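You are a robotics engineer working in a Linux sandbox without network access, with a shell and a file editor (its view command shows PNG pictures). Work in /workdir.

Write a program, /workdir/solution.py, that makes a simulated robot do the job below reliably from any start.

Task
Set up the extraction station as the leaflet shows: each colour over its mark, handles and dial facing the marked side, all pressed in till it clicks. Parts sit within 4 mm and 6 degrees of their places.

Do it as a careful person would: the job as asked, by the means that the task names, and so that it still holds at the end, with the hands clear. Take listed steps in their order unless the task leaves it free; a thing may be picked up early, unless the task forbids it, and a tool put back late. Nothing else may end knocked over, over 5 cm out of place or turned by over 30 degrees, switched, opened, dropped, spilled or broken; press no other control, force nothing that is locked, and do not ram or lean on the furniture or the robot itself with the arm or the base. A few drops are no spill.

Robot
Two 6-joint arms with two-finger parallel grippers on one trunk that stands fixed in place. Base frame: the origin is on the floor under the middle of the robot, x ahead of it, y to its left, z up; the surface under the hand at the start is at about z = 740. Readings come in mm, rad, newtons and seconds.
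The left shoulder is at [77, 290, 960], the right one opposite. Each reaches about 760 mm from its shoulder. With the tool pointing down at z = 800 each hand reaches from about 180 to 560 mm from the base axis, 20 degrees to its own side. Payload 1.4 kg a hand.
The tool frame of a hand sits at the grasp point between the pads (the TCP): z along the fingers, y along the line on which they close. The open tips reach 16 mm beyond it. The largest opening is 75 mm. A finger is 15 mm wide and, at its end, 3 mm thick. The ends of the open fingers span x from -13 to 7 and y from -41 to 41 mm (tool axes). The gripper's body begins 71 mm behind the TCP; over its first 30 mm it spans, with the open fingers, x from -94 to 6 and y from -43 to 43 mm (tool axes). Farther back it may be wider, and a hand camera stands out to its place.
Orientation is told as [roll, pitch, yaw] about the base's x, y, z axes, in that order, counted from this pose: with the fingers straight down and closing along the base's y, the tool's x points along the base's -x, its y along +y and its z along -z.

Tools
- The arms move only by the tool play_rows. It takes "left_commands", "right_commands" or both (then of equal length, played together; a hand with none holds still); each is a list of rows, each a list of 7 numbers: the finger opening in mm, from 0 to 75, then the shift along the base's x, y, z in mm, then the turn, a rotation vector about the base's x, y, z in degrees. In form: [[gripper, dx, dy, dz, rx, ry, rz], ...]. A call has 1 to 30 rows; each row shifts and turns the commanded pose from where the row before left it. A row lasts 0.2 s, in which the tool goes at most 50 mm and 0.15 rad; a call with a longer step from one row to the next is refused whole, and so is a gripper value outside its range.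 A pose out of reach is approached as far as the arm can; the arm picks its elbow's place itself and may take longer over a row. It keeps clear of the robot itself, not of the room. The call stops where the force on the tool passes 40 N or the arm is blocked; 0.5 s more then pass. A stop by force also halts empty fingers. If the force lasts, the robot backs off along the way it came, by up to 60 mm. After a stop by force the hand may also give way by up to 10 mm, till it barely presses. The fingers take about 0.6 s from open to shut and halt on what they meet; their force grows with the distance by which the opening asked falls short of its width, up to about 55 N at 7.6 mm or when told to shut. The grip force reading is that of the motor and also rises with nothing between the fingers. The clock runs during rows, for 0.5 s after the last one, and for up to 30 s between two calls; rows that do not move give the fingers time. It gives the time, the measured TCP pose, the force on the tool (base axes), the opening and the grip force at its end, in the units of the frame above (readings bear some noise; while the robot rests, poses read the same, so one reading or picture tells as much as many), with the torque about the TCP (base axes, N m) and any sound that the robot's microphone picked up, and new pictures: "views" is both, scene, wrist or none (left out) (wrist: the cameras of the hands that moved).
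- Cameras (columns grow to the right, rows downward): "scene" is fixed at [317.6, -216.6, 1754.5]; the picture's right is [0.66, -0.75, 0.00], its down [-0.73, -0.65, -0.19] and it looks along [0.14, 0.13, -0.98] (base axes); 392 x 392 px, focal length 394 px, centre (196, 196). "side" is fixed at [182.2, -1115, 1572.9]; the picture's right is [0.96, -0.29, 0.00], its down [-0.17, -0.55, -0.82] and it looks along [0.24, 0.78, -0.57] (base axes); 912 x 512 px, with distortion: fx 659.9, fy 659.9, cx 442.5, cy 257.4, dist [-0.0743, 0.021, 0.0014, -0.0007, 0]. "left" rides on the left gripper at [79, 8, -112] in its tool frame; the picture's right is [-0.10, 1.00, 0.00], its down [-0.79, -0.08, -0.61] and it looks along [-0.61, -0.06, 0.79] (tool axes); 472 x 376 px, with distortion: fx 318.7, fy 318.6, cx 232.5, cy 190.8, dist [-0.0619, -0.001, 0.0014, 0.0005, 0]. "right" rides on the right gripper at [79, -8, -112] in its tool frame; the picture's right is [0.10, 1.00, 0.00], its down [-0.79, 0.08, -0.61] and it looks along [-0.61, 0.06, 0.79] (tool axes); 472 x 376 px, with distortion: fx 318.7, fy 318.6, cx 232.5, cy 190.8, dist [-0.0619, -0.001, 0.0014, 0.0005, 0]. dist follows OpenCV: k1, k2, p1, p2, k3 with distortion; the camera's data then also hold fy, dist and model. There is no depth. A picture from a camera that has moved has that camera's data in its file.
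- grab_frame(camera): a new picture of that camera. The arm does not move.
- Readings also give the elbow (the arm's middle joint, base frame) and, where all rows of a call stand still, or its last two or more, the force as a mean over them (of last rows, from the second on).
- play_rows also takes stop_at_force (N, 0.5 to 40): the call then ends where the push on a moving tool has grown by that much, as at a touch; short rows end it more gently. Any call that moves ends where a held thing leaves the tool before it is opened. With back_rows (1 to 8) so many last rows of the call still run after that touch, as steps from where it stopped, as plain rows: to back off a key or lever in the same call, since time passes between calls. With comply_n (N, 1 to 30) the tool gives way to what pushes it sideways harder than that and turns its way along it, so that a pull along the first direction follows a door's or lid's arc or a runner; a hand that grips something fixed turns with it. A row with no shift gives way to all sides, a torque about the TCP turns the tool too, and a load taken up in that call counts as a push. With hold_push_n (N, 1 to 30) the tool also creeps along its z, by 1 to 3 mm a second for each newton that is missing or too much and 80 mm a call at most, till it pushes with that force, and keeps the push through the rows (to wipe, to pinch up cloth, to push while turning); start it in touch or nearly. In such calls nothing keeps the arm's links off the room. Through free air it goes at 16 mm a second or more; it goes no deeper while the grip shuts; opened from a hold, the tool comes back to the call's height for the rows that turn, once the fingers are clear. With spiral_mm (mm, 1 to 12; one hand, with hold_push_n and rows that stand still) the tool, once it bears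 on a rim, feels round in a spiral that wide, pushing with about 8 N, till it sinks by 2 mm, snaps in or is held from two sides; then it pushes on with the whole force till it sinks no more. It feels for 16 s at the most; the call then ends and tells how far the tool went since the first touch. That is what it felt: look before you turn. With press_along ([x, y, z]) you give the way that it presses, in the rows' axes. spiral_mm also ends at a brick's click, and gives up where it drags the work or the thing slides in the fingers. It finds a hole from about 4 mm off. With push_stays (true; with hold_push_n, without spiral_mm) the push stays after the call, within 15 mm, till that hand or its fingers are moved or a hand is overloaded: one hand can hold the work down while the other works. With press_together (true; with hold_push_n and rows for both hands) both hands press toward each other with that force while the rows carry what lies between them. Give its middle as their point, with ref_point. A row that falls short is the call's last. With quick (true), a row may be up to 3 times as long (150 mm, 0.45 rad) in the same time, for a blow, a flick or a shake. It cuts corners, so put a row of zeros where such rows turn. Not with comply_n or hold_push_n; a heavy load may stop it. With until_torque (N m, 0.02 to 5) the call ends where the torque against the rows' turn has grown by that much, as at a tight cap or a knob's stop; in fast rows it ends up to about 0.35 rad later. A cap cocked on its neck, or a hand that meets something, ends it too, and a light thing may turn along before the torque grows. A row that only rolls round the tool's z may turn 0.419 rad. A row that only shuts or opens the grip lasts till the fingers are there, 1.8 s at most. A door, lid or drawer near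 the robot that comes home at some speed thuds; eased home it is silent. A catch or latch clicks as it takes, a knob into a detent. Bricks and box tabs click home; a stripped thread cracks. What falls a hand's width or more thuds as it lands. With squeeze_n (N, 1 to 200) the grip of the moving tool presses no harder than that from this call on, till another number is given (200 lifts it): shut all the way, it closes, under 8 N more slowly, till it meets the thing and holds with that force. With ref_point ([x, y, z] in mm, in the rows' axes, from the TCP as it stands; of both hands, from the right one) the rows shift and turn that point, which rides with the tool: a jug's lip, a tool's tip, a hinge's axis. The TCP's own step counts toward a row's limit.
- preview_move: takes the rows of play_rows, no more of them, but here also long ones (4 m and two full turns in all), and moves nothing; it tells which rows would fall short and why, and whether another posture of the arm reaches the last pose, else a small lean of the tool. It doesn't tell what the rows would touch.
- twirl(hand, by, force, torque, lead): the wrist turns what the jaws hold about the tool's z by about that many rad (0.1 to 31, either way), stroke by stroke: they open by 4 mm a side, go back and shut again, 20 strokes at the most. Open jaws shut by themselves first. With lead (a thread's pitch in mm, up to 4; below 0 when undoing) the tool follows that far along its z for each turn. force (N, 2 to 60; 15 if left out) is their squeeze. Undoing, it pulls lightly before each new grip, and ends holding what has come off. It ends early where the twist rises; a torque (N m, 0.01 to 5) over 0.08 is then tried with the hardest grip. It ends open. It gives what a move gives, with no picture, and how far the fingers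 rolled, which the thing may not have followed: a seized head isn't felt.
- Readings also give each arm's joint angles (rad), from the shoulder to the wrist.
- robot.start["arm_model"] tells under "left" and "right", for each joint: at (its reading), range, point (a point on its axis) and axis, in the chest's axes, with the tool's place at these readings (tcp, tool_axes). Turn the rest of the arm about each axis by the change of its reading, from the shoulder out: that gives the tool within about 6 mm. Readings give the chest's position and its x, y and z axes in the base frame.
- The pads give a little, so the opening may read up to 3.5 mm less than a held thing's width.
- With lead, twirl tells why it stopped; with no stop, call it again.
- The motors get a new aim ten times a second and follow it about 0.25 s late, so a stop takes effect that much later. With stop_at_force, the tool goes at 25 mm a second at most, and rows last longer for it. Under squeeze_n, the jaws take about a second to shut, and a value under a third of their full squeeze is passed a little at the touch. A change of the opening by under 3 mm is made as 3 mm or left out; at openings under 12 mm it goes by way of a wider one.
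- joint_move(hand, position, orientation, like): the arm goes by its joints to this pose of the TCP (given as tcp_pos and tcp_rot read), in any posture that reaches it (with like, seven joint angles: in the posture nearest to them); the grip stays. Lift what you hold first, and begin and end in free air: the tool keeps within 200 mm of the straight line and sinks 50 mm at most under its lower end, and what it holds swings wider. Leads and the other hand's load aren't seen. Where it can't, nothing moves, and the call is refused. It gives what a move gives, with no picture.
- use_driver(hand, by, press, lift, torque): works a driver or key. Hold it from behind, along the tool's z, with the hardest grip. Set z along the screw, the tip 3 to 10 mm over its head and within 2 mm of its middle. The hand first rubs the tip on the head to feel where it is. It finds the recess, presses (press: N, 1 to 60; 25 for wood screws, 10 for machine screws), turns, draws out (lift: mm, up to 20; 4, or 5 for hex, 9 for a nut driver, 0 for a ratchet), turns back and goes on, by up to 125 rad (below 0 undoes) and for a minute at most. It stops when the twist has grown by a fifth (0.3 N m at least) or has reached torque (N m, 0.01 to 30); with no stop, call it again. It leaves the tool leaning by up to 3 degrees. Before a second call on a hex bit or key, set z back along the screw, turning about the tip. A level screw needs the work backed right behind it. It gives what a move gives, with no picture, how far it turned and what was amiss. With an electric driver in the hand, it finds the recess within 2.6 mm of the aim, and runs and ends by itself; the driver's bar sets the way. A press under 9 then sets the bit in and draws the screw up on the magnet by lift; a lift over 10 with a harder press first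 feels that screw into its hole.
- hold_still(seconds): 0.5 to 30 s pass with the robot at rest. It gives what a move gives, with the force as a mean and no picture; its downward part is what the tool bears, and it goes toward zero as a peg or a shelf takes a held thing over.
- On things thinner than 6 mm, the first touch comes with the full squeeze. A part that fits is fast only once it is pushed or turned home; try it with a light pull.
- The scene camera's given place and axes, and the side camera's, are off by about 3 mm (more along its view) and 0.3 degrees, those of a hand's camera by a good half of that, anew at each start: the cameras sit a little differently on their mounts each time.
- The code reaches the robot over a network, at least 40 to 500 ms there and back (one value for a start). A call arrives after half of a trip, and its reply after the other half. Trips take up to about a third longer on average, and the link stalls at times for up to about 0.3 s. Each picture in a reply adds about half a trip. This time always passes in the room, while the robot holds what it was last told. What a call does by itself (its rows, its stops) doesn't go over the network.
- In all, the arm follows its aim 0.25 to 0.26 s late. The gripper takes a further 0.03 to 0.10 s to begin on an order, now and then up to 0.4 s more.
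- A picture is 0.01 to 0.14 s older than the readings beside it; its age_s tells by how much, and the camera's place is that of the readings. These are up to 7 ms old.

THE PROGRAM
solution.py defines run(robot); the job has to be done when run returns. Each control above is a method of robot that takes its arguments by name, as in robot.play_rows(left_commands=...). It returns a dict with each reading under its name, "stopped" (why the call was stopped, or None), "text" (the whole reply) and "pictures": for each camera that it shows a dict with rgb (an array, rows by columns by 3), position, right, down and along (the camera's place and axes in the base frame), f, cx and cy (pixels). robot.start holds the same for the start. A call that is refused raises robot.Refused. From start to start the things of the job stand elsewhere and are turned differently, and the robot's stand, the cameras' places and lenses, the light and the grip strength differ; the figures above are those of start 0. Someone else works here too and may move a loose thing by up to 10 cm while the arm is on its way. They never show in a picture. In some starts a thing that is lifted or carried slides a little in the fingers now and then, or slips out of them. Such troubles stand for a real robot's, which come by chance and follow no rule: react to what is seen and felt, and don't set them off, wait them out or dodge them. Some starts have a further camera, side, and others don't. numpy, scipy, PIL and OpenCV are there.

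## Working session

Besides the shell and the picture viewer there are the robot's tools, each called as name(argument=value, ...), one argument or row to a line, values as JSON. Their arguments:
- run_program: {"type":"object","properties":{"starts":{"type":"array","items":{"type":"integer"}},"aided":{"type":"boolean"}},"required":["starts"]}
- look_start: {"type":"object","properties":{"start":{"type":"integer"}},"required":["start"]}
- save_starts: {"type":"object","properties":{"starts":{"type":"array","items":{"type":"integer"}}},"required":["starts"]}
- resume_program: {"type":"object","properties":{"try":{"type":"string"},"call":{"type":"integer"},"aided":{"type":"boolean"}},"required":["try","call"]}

Start 0 reads:
time_s: 0.0
left_tcp_pos: [302.1, 138.1, 990.0]
left_tcp_rot: [-0.007, 0.001, -0.005]
left_ft_force: [-0.5, -0.1, 0.2]
left_wrist_torque: [0.02, 0.0, 0.03]
left_width: 75.1
left_grip_force: 0.0
left_joint angles: [0.511, 0.216, 0.0, 1.545, 1.379, 1.564, 0.508]
left_elbow: [127.0, 262.1, 1218.1]
right_tcp_pos: [304.2, -136.2, 1018.6]
right_tcp_rot: [0.009, -0.002, 0.004]
right_ft_force: [-0.4, 0.2, -0.5]
right_wrist_torque: [0.02, 0.01, 0.03]
right_width: 75.1
right_grip_force: 0.0
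right_joint angles: [0.515, 0.236, 0.0, 1.408, 1.494, 1.564, 0.511]
right_elbow: [131.1, -259.9, 1216.9]
chest position: [0.2, 0.1, 960.1]
chest axes: [[1.0, 0.0, 0.0], [0.0, 1.0, 0.0], [0.0, 0.0, 1.0]]
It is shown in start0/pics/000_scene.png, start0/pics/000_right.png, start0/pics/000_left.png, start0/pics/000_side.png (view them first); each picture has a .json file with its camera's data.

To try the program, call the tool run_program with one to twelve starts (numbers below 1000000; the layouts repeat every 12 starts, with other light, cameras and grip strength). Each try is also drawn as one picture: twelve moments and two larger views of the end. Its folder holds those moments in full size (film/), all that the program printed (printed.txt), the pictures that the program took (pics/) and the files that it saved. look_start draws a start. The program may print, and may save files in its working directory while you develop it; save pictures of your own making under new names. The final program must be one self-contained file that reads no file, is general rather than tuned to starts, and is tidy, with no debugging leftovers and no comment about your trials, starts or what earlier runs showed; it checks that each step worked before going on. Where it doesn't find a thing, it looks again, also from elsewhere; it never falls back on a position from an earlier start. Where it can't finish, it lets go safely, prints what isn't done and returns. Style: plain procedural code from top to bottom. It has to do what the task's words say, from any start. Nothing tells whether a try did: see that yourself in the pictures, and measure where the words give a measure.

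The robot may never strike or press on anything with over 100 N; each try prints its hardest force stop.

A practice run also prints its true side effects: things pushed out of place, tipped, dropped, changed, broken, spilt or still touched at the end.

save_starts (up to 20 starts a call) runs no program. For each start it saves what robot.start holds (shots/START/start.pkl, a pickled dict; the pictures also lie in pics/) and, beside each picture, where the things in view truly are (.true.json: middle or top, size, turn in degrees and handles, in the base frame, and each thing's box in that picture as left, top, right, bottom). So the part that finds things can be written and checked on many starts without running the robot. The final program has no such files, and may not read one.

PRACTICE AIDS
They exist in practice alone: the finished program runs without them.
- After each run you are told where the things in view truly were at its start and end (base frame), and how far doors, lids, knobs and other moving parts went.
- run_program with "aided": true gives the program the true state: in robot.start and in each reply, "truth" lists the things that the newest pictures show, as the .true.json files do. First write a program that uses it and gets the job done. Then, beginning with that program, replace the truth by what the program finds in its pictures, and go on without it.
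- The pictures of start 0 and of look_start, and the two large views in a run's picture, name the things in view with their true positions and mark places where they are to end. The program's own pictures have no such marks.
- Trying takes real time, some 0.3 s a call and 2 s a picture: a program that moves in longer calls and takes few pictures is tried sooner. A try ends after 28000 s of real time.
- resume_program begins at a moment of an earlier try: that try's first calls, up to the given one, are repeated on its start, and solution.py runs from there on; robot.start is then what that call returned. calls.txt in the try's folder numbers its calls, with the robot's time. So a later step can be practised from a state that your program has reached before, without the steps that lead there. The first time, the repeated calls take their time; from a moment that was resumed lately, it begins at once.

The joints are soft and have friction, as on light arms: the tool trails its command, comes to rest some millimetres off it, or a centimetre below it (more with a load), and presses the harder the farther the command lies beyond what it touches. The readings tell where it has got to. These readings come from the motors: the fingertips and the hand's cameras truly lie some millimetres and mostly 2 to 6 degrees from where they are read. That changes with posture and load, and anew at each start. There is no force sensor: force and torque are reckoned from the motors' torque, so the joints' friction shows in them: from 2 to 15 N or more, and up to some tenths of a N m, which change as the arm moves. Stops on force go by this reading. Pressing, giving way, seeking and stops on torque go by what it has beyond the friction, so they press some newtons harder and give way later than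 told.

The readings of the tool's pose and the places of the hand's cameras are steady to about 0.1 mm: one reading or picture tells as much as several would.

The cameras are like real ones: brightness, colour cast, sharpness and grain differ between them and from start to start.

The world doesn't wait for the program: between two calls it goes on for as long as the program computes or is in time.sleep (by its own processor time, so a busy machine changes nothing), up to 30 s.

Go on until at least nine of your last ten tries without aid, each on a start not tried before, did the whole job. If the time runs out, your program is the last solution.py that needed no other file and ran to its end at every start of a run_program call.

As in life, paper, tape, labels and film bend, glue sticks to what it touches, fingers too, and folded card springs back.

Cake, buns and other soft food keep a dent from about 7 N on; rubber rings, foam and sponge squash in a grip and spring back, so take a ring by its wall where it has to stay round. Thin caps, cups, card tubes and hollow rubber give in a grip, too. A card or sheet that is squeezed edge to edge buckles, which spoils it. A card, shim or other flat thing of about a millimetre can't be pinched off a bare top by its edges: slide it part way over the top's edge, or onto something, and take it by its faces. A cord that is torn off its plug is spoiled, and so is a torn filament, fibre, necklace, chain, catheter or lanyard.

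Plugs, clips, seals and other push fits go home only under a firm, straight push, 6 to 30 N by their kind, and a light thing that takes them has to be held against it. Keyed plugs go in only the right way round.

```bash
cd /workdir; ls -laR . | head -60; cat start0/pics/*.json; nproc; free -g; python3 -V
```

```text
.:
total 16
drwxr-xr-x  4 agent agent 4096 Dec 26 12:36 .
drwxr-xr-x 22 root  root  4096 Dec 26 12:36 ..
drwxr-xr-x  2 agent agent 4096 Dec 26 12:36 pics
drwxr-xr-x  3 agent agent 4096 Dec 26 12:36 start0

./pics:
total 8
drwxr-xr-x 2 agent agent 4096 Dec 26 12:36 .
drwxr-xr-x 4 agent agent 4096 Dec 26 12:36 ..

./start0:
total 12
drwxr-xr-x 3 agent agent 4096 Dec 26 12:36 .
drwxr-xr-x 4 agent agent 4096 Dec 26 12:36 ..
drwxr-xr-x 2 agent agent 4096 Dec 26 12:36 pics

./start0/pics:
total 1452
drwxr-xr-x 2 agent agent   4096 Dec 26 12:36 .
drwxr-xr-x 3 agent agent   4096 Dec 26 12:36 ..
-rw-r--r-- 1 agent agent    275 Jan  1  1970 000_left.json
-rw-r--r-- 1 agent agent 267436 Jan  1  1970 000_left.png
-rw-r--r-- 1 agent agent    275 Jan  1  1970 000_right.json
-rw-r--r-- 1 agent agent 224427 Jan  1  1970 000_right.png
-rw-r--r-- 1 agent agent    195 Jan  1  1970 000_scene.json
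-rw-r--r-- 1 agent agent 277014 Jan  1  1970 000_scene.png
-rw-r--r-- 1 agent agent    275 Jan  1  1970 000_side.json
-rw-r--r-- 1 agent agent 686736 Jan  1  1970 000_side.png
{"position": [223.7, 147.1, 1102.9], "right": [0.1027, 0.9947, -0.0052], "down": [0.7881, -0.0783, 0.6105], "along": [0.6069, -0.0668, -0.792], "f": 318.7, "cx": 232.5, "cy": 190.8, "fy": 318.6, "dist": [-0.0619, -0.001, 0.0014, 0.0005, 0], "model": "radial", "age_s": 0.053}{"position": [225.0, -145.8, 1129.8], "right": [-0.1007, 0.9949, 0.0095], "down": [0.7859, 0.0736, 0.6139], "along": [0.6101, 0.0692, -0.7893], "f": 318.7, "cx": 232.5, "cy": 190.8, "fy": 318.6, "dist": [-0.0619, -0.001, 0.0014, 0.0005, 0], "model": "radial", "age_s": 0.026}{"position": [317.6, -216.6, 1754.5], "right": [0.6643, -0.7475, 0.0], "down": [-0.734, -0.6523, -0.1889], "along": [0.1412, 0.1255, -0.982], "f": 393.5, "cx": 196.0, "cy": 196.0, "age_s": 0.056}{"position": [182.2, -1115.0, 1572.9], "right": [0.9563, -0.2923, 0.0], "down": [-0.1676, -0.5483, -0.8194], "along": [0.2395, 0.7836, -0.5733], "f": 659.9, "cx": 442.5, "cy": 257.4, "fy": 659.9, "dist": [-0.0743, 0.021, 0.0014, -0.0007, 0], "model": "radial", "age_s": 0.03}2
               total        used        free      shared  buff/cache   available
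Mem:               3           0           3           0           0           3
Swap:              0           0           0
Python 3.13.15
```

View /workdir/start0/pics/000_scene.png

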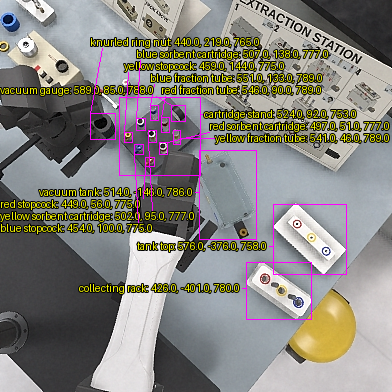

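View /workdir/start0/pics/000_right.png

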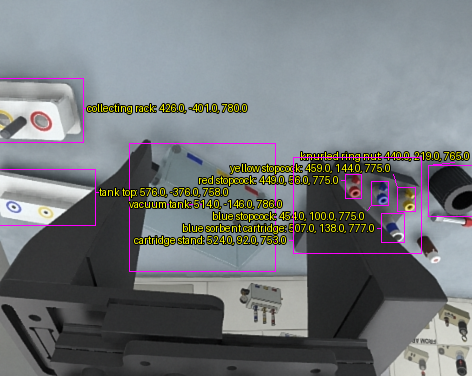

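View /workdir/start0/pics/000_left.png

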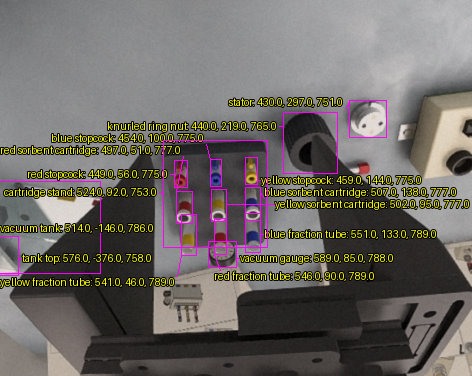

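View /workdir/start0/pics/000_side.png

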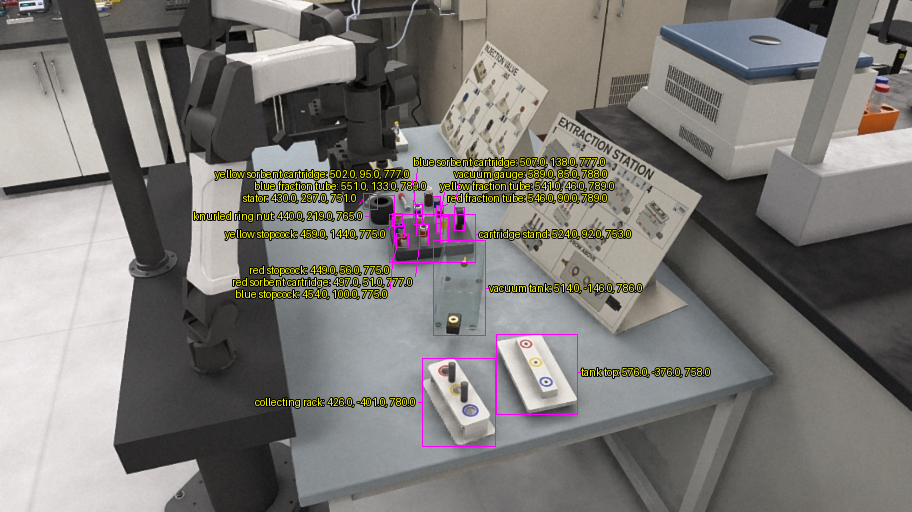

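save_starts(
  starts=[0,1,2,3,4,5,6,7,8,9,10,11],
)

```text
shots/0: start.pkl, pics/000_scene.true.json, pics/000_right.true.json, pics/000_left.true.json, pics/000_side.true.json
shots/1: start.pkl, pics/000_scene.true.json, pics/000_right.true.json, pics/000_left.true.json, pics/000_side.true.json
shots/2: start.pkl, pics/000_scene.true.json, pics/000_right.true.json, pics/000_left.true.json, pics/000_side.true.json
shots/3: start.pkl, pics/000_scene.true.json, pics/000_right.true.json, pics/000_left.true.json, pics/000_side.true.json
shots/4: start.pkl, pics/000_scene.true.json, pics/000_right.true.json, pics/000_left.true.json, pics/000_side.true.json
shots/5: start.pkl, pics/000_scene.true.json, pics/000_right.true.json, pics/000_left.true.json, pics/000_side.true.json
shots/6: start.pkl, pics/000_scene.true.json, pics/000_right.true.json, pics/000_left.true.json, pics/000_side.true.json
shots/7: start.pkl, pics/000_scene.true.json, pics/000_right.true.json, pics/000_left.true.json, pics/000_side.true.json
shots/8: start.pkl, pics/000_scene.true.json, pics/000_right.true.json, pics/000_left.true.json, pics/000_side.true.json
shots/9: start.pkl, pics/000_scene.true.json, pics/000_right.true.json, pics/000_left.true.json, pics/000_side.true.json
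shots/10: start.pkl, pics/000_scene.true.json, pics/000_right.true.json, pics/000_left.true.json, pics/000_side.true.json
shots/11: start.pkl, pics/000_scene.true.json, pics/000_right.true.json, pics/000_left.true.json, pics/000_side.true.json
```

```bash
cd /workdir; ls shots/0 shots/0/pics; cat shots/0/pics/000_scene.true.json; echo; cat shots/0/pics/000_side.true.json; python3 -c "
import pickle
d=pickle.load(open('shots/0/start.pkl','rb'))
for k,v in d.items():
    if k=='pictures':
        for c,p in v.items(): print(c,{kk:(vv if kk!='rgb' else vv.shape) for kk,vv in p.items()})
    else: print(k,v)
"
```

```text
shots/0:
pics
start.pkl

shots/0/pics:
000_left.json
000_left.png
000_left.true.json
000_right.json
000_right.png
000_right.true.json
000_scene.json
000_scene.png
000_scene.true.json
000_side.json
000_side.png
000_side.true.json
{"time_s": 0.0, "things": [{"name": "vacuum tank", "centre": [514.0, -146.0, 786.0], "size": [233.0, 84.0, 92.0], "yaw": -114.0, "tilt": 0, "foot_top_z": [740.0, 832.0], "box": [199, 150, 256, 239]}, {"name": "collecting rack", "centre": [426.0, -401.0, 780.0], "size": [153.0, 69.0, 80.0], "yaw": -84.0, "tilt": 0, "foot_top_z": [740.0, 820.0], "box": [246, 262, 311, 319]}, {"name": "tank top", "centre": [576.0, -376.0, 758.0], "size": [170.0, 86.0, 37.0], "yaw": -93.0, "tilt": 0, "foot_top_z": [740.0, 777.0], "box": [273, 204, 346, 274]}, {"name": "red fraction tube", "centre": [546.0, 90.0, 789.0], "size": [16.0, 16.0, 75.0], "yaw": -96.0, "tilt": 0, "foot_top_z": [752.0, 827.0], "box": [161, 117, 169, 132]}, {"name": "yellow fraction tube", "centre": [541.0, 46.0, 789.0], "size": [16.0, 16.0, 75.0], "yaw": -96.0, "tilt": 0, "foot_top_z": [752.0, 827.0], "box": [173, 130, 180, 144]}, {"name": "blue fraction tube", "centre": [551.0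, 133.0, 789.0], "size": [16.0, 16.0, 75.0], "yaw": -96.0, "tilt": 0, "foot_top_z": [752.0, 827.0], "box": [150, 105, 158, 120]}, {"name": "vacuum gauge", "centre": [589.0, 85.0, 788.0], "size": [40.0, 16.0, 61.0], "yaw": -96.0, "tilt": 0, "foot_top_z": [758.0, 819.0], "box": [171, 105, 185, 121]}, {"name": "red stopcock", "centre": [449.0, 56.0, 775.0], "size": [14.0, 23.0, 35.0], "yaw": -96.0, "tilt": 0, "foot_top_z": [758.0, 793.0], "box": [145, 157, 154, 166]}, {"name": "red sorbent cartridge", "centre": [497.0, 51.0, 777.0], "size": [15.0, 15.0, 66.0], "yaw": -96.0, "tilt": 0, "foot_top_z": [744.0, 810.0], "box": [159, 142, 167, 154]}, {"name": "yellow stopcock", "centre": [459.0, 144.0, 775.0], "size": [14.0, 23.0, 35.0], "yaw": -96.0, "tilt": 0, "foot_top_z": [758.0, 793.0], "box": [124, 132, 132, 142]}, {"name": "yellow sorbent cartridge", "centre": [502.0, 95.0, 777.0], "size": [15.0, 15.0, 66.0], "yaw": -96.0, "tilt": 0, "foot_top_z": [744.0, 810.0], "box": [148, 130, 156, 142]}, {"name": "blue stopcock", "centre": [454.0, 100.0, 775.0], "size": [14.0, 23.0, 35.0], "yaw": -96.0, "tilt": 0, "foot_top_z": [758.0, 793.0], "box": [134, 144, 143, 154]}, {"name": "blue sorbent cartridge", "centre": [507.0, 138.0, 777.0], "size": [15.0, 15.0, 66.0], "yaw": -96.0, "tilt": 0, "foot_top_z": [744.0, 810.0], "box": [136, 118, 145, 130]}, {"name": "knurled ring nut", "centre": [440.0, 219.0, 765.0], "size": [56.0, 56.0, 50.0], "yaw": -90.0, "tilt": 0, "foot_top_z": [740.0, 790.0], "box": [90, 113, 115, 139]}, {"name": "stator", "centre": [430.0, 297.0, 751.0], "size": [43.0, 42.0, 22.0], "yaw": -90.0, "tilt": 0, "foot_top_z": [740.0, 762.0]}, {"name": "cartridge stand", "centre": [524.0, 92.0, 753.0], "size": [132.0, 176.0, 26.0], "yaw": -96.0, "tilt": 0, "foot_top_z": [740.0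, 766.0], "box": [119, 97, 200, 175]}]}
{"time_s": 0.0, "things": [{"name": "vacuum tank", "centre": [514.0, -146.0, 786.0], "size": [233.0, 84.0, 92.0], "yaw": -114.0, "tilt": 0, "foot_top_z": [740.0, 832.0], "box": [433, 240, 485, 335]}, {"name": "collecting rack", "centre": [426.0, -401.0, 780.0], "size": [153.0, 69.0, 80.0], "yaw": -84.0, "tilt": 0, "foot_top_z": [740.0, 820.0], "box": [422, 358, 495, 446]}, {"name": "tank top", "centre": [576.0, -376.0, 758.0], "size": [170.0, 86.0, 37.0], "yaw": -93.0, "tilt": 0, "foot_top_z": [740.0, 777.0], "box": [496, 334, 577, 414]}, {"name": "red fraction tube", "centre": [546.0, 90.0, 789.0], "size": [16.0, 16.0, 75.0], "yaw": -96.0, "tilt": 0, "foot_top_z": [752.0, 827.0], "box": [436, 205, 443, 233]}, {"name": "yellow fraction tube", "centre": [541.0, 46.0, 789.0], "size": [16.0, 16.0, 75.0], "yaw": -96.0, "tilt": 0, "foot_top_z": [752.0, 827.0], "box": [440, 216, 448, 243]}, {"name": "blue fraction tube", "centre": [551.0, 133.0, 789.0], "size": [16.0, 16.0, 75.0], "yaw": -96.0, "tilt": 0, "foot_top_z": [752.0, 827.0], "box": [433, 196, 440, 223]}, {"name": "vacuum gauge", "centre": [589.0, 85.0, 788.0], "size": [40.0, 16.0, 61.0], "yaw": -96.0, "tilt": 0, "foot_top_z": [758.0, 819.0], "box": [454, 207, 464, 230]}, {"name": "red stopcock", "centre": [449.0, 56.0, 775.0], "size": [14.0, 23.0, 35.0], "yaw": -96.0, "tilt": 0, "foot_top_z": [758.0, 793.0], "box": [396, 233, 408, 247]}, {"name": "red sorbent cartridge", "centre": [497.0, 51.0, 777.0], "size": [15.0, 15.0, 66.0], "yaw": -96.0, "tilt": 0, "foot_top_z": [744.0, 810.0], "box": [419, 224, 428, 245]}, {"name": "yellow stopcock", "centre": [459.0, 144.0, 775.0], "size": [14.0, 23.0, 35.0], "yaw": -96.0, "tilt": 0, "foot_top_z": [758.0, 793.0], "box": [392, 213, 402,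 226]}, {"name": "yellow sorbent cartridge", "centre": [502.0, 95.0, 777.0], "size": [15.0, 15.0, 66.0], "yaw": -96.0, "tilt": 0, "foot_top_z": [744.0, 810.0], "box": [416, 214, 425, 235]}, {"name": "blue stopcock", "centre": [454.0, 100.0, 775.0], "size": [14.0, 23.0, 35.0], "yaw": -96.0, "tilt": 0, "foot_top_z": [758.0, 793.0], "box": [394, 223, 404, 237]}, {"name": "blue sorbent cartridge", "centre": [507.0, 138.0, 777.0], "size": [15.0, 15.0, 66.0], "yaw": -96.0, "tilt": 0, "foot_top_z": [744.0, 810.0], "box": [413, 204, 422, 224]}, {"name": "knurled ring nut", "centre": [440.0, 219.0, 765.0], "size": [56.0, 56.0, 50.0], "yaw": -90.0, "tilt": 0, "foot_top_z": [740.0, 790.0], "box": [369, 195, 394, 225]}, {"name": "stator", "centre": [430.0, 297.0, 751.0], "size": [43.0, 42.0, 22.0], "yaw": -90.0, "tilt": 0, "foot_top_z": [740.0, 762.0], "box": [363, 193, 377, 209]}, {"name": "cartridge stand", "centre": [524.0, 92.0, 753.0], "size": [132.0, 176.0, 26.0], "yaw": -96.0, "tilt": 0, "foot_top_z": [740.0, 766.0], "box": [389, 214, 475, 262]}]}stopped None
text time_s: 0.0
left_tcp_pos: [302.1, 138.1, 990.0]
left_tcp_rot: [-0.007, 0.001, -0.005]
left_ft_force: [-0.5, -0.1, 0.2]
left_wrist_torque: [0.02, 0.0, 0.03]
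left_width: 75.1
left_grip_force: 0.0
left_joint angles: [0.511, 0.216, 0.0, 1.545, 1.379, 1.564, 0.508]
left_elbow: [127.0, 262.1, 1218.1]
right_tcp_pos: [304.2, -136.2, 1018.6]
right_tcp_rot: [0.009, -0.002, 0.004]
right_ft_force: [-0.4, 0.2, -0.5]
right_wrist_torque: [0.02, 0.01, 0.03]
right_width: 75.1
right_grip_force: 0.0
right_joint angles: [0.515, 0.236, 0.0, 1.408, 1.494, 1.564, 0.511]
right_elbow: [131.1, -259.9, 1216.9]
chest position: [0.2, 0.1, 960.1]
chest axes: [[1.0, 0.0, 0.0], [0.0, 1.0, 0.0], [0.0, 0.0, 1.0]]
time_s 0.0
left_tcp_pos [302.1, 138.1, 990.0]
left_tcp_rot [-0.007, 0.001, -0.005]
left_ft_force [-0.5, -0.1, 0.2]
left_wrist_torque [0.02, 0.0, 0.03]
left_width 75.1
left_grip_force 0.0
left_joint angles [0.511, 0.216, 0.0, 1.545, 1.379, 1.564, 0.508]
left_elbow [127.0, 262.1, 1218.1]
right_tcp_pos [304.2, -136.2, 1018.6]
right_tcp_rot [0.009, -0.002, 0.004]
right_ft_force [-0.4, 0.2, -0.5]
right_wrist_torque [0.02, 0.01, 0.03]
right_width 75.1
right_grip_force 0.0
right_joint angles [0.515, 0.236, 0.0, 1.408, 1.494, 1.564, 0.511]
right_elbow [131.1, -259.9, 1216.9]
chest position [0.2, 0.1, 960.1]
chest axes [[1.0, 0.0, 0.0], [0.0, 1.0, 0.0], [0.0, 0.0, 1.0]]
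scene {'position': array([ 317.6, -216.6, 1754.5]), 'right': array([ 0.6643, -0.7475,  0.    ]), 'down': array([-0.734 , -0.6523, -0.1889]), 'along': array([ 0.1412,  0.1255, -0.982 ]), 'f': 393.5, 'cx': 196.0, 'cy': 196.0, 'age_s': 0.056, 'rgb': (392, 392, 3)}
right {'position': array([ 225. , -145.8, 1129.8]), 'right': array([-0.1007,  0.9949,  0.0095]), 'down': array([0.7859, 0.0736, 0.6139]), 'along': array([ 0.6101,  0.0692, -0.7893]), 'f': 318.7, 'cx': 232.5, 'cy': 190.8, 'fy': 318.6, 'dist': array([-0.0619, -0.001 ,  0.0014,  0.0005,  0.    ]), 'model': 'radial', 'age_s': 0.026, 'rgb': (376, 472, 3)}
left {'position': array([ 223.7,  147.1, 1102.9]), 'right': array([ 0.1027,  0.9947, -0.0052]), 'down': array([ 0.7881, -0.0783,  0.6105]), 'along': array([ 0.6069, -0.0668, -0.792 ]), 'f': 318.7, 'cx': 232.5, 'cy': 190.8, 'fy': 318.6, 'dist': array([-0.0619, -0.001 ,  0.0014,  0.0005,  0.    ]), 'model': 'radial', 'age_s': 0.053, 'rgb': (376, 472, 3)}
side {'position': array([  182.2, -1115. ,  1572.9]), 'right': array([ 0.9563, -0.2923,  0.    ]), 'down': array([-0.1676, -0.5483, -0.8194]), 'along': array([ 0.2395,  0.7836, -0.5733]), 'f': 659.9, 'cx': 442.5, 'cy': 257.4, 'fy': 659.9, 'dist': array([-0.0743,  0.021 ,  0.0014, -0.0007,  0.    ]), 'model': 'radial', 'age_s': 0.03, 'rgb': (512, 912, 3)}
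arm_model {'left': {'at': [0.51173, 0.21625, 0.0, 1.54514, 1.37881, 1.56416, 0.50719], 'range': [[-2.58309, 3.01942], [-1.53589, 2.05949], [0.0, 0.0], [0.03491, 3.05433], [-1.53589, 1.53589], [0.03491, 3.10669], [-2.05949, 2.05949]], 'point': [[60.0, 300.0, -40.9], [77.4, 290.2, 0.0], [77.4, 290.2, 0.0], [126.8, 262.4, 257.8], [346.5, 139.1, 270.3], [381.0, 119.7, 196.4], [346.5, 138.8, 161.0]], 'axis': [[0.0, 0.0, -1.0], [0.4897, 0.8719, 0.0], [0.0, 0.0, 0.0], [0.4897, 0.8719, 0.0], [0.4897, 0.8719, 0.0], [0.8719, -0.4897, 0.0013], [0.0021, 0.0064, 1.0]], 'slides': [False, False, False, False, False, False, False], 'tcp': [302.2, 138.2, 30.1], 'tool_axes': [[-1.0, 0.0046, 0.0021], [0.0046, 1.0, -0.0064], [-0.0021, -0.0064, -1.0]]}, 'right': {'at': [0.51435, 0.23475, 0.0, 1.40761, 1.49313, 1.56399, 0.51051], 'range': [[-2.58309, 3.01942], [-1.53589, 2.05949], [0.0, 0.0], [0.03491, 3.05433], [-1.53589, 1.53589], [0.03491, 3.10669], [-2.05949, 2.05949]], 'point': [[60.0, -300.0, -40.9], [77.4, -290.1, 0.0], [77.4, -290.1, 0.0], [130.9, -259.9, 256.8], [347.3, -137.6, 299.1], [382.1, -117.9, 225.3], [347.8, -137.1, 189.8]], 'axis': [[0.0, 0.0, 1.0], [-0.492, 0.8706, 0.0], [0.0, 0.0, 0.0], [-0.492, 0.8706, 0.0], [-0.492, 0.8706, 0.0], [-0.8706, -0.492, -0.006], [0.0019, 0.0089, -1.0]], 'slides': [False, False, False, False, False, False, False], 'tcp': [304.1, -136.1, 58.7], 'tool_axes': [[-1.0, -0.0039, -0.0019], [-0.0039, 1.0, 0.0088], [0.0019, 0.0089, -1.0]]}}
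```

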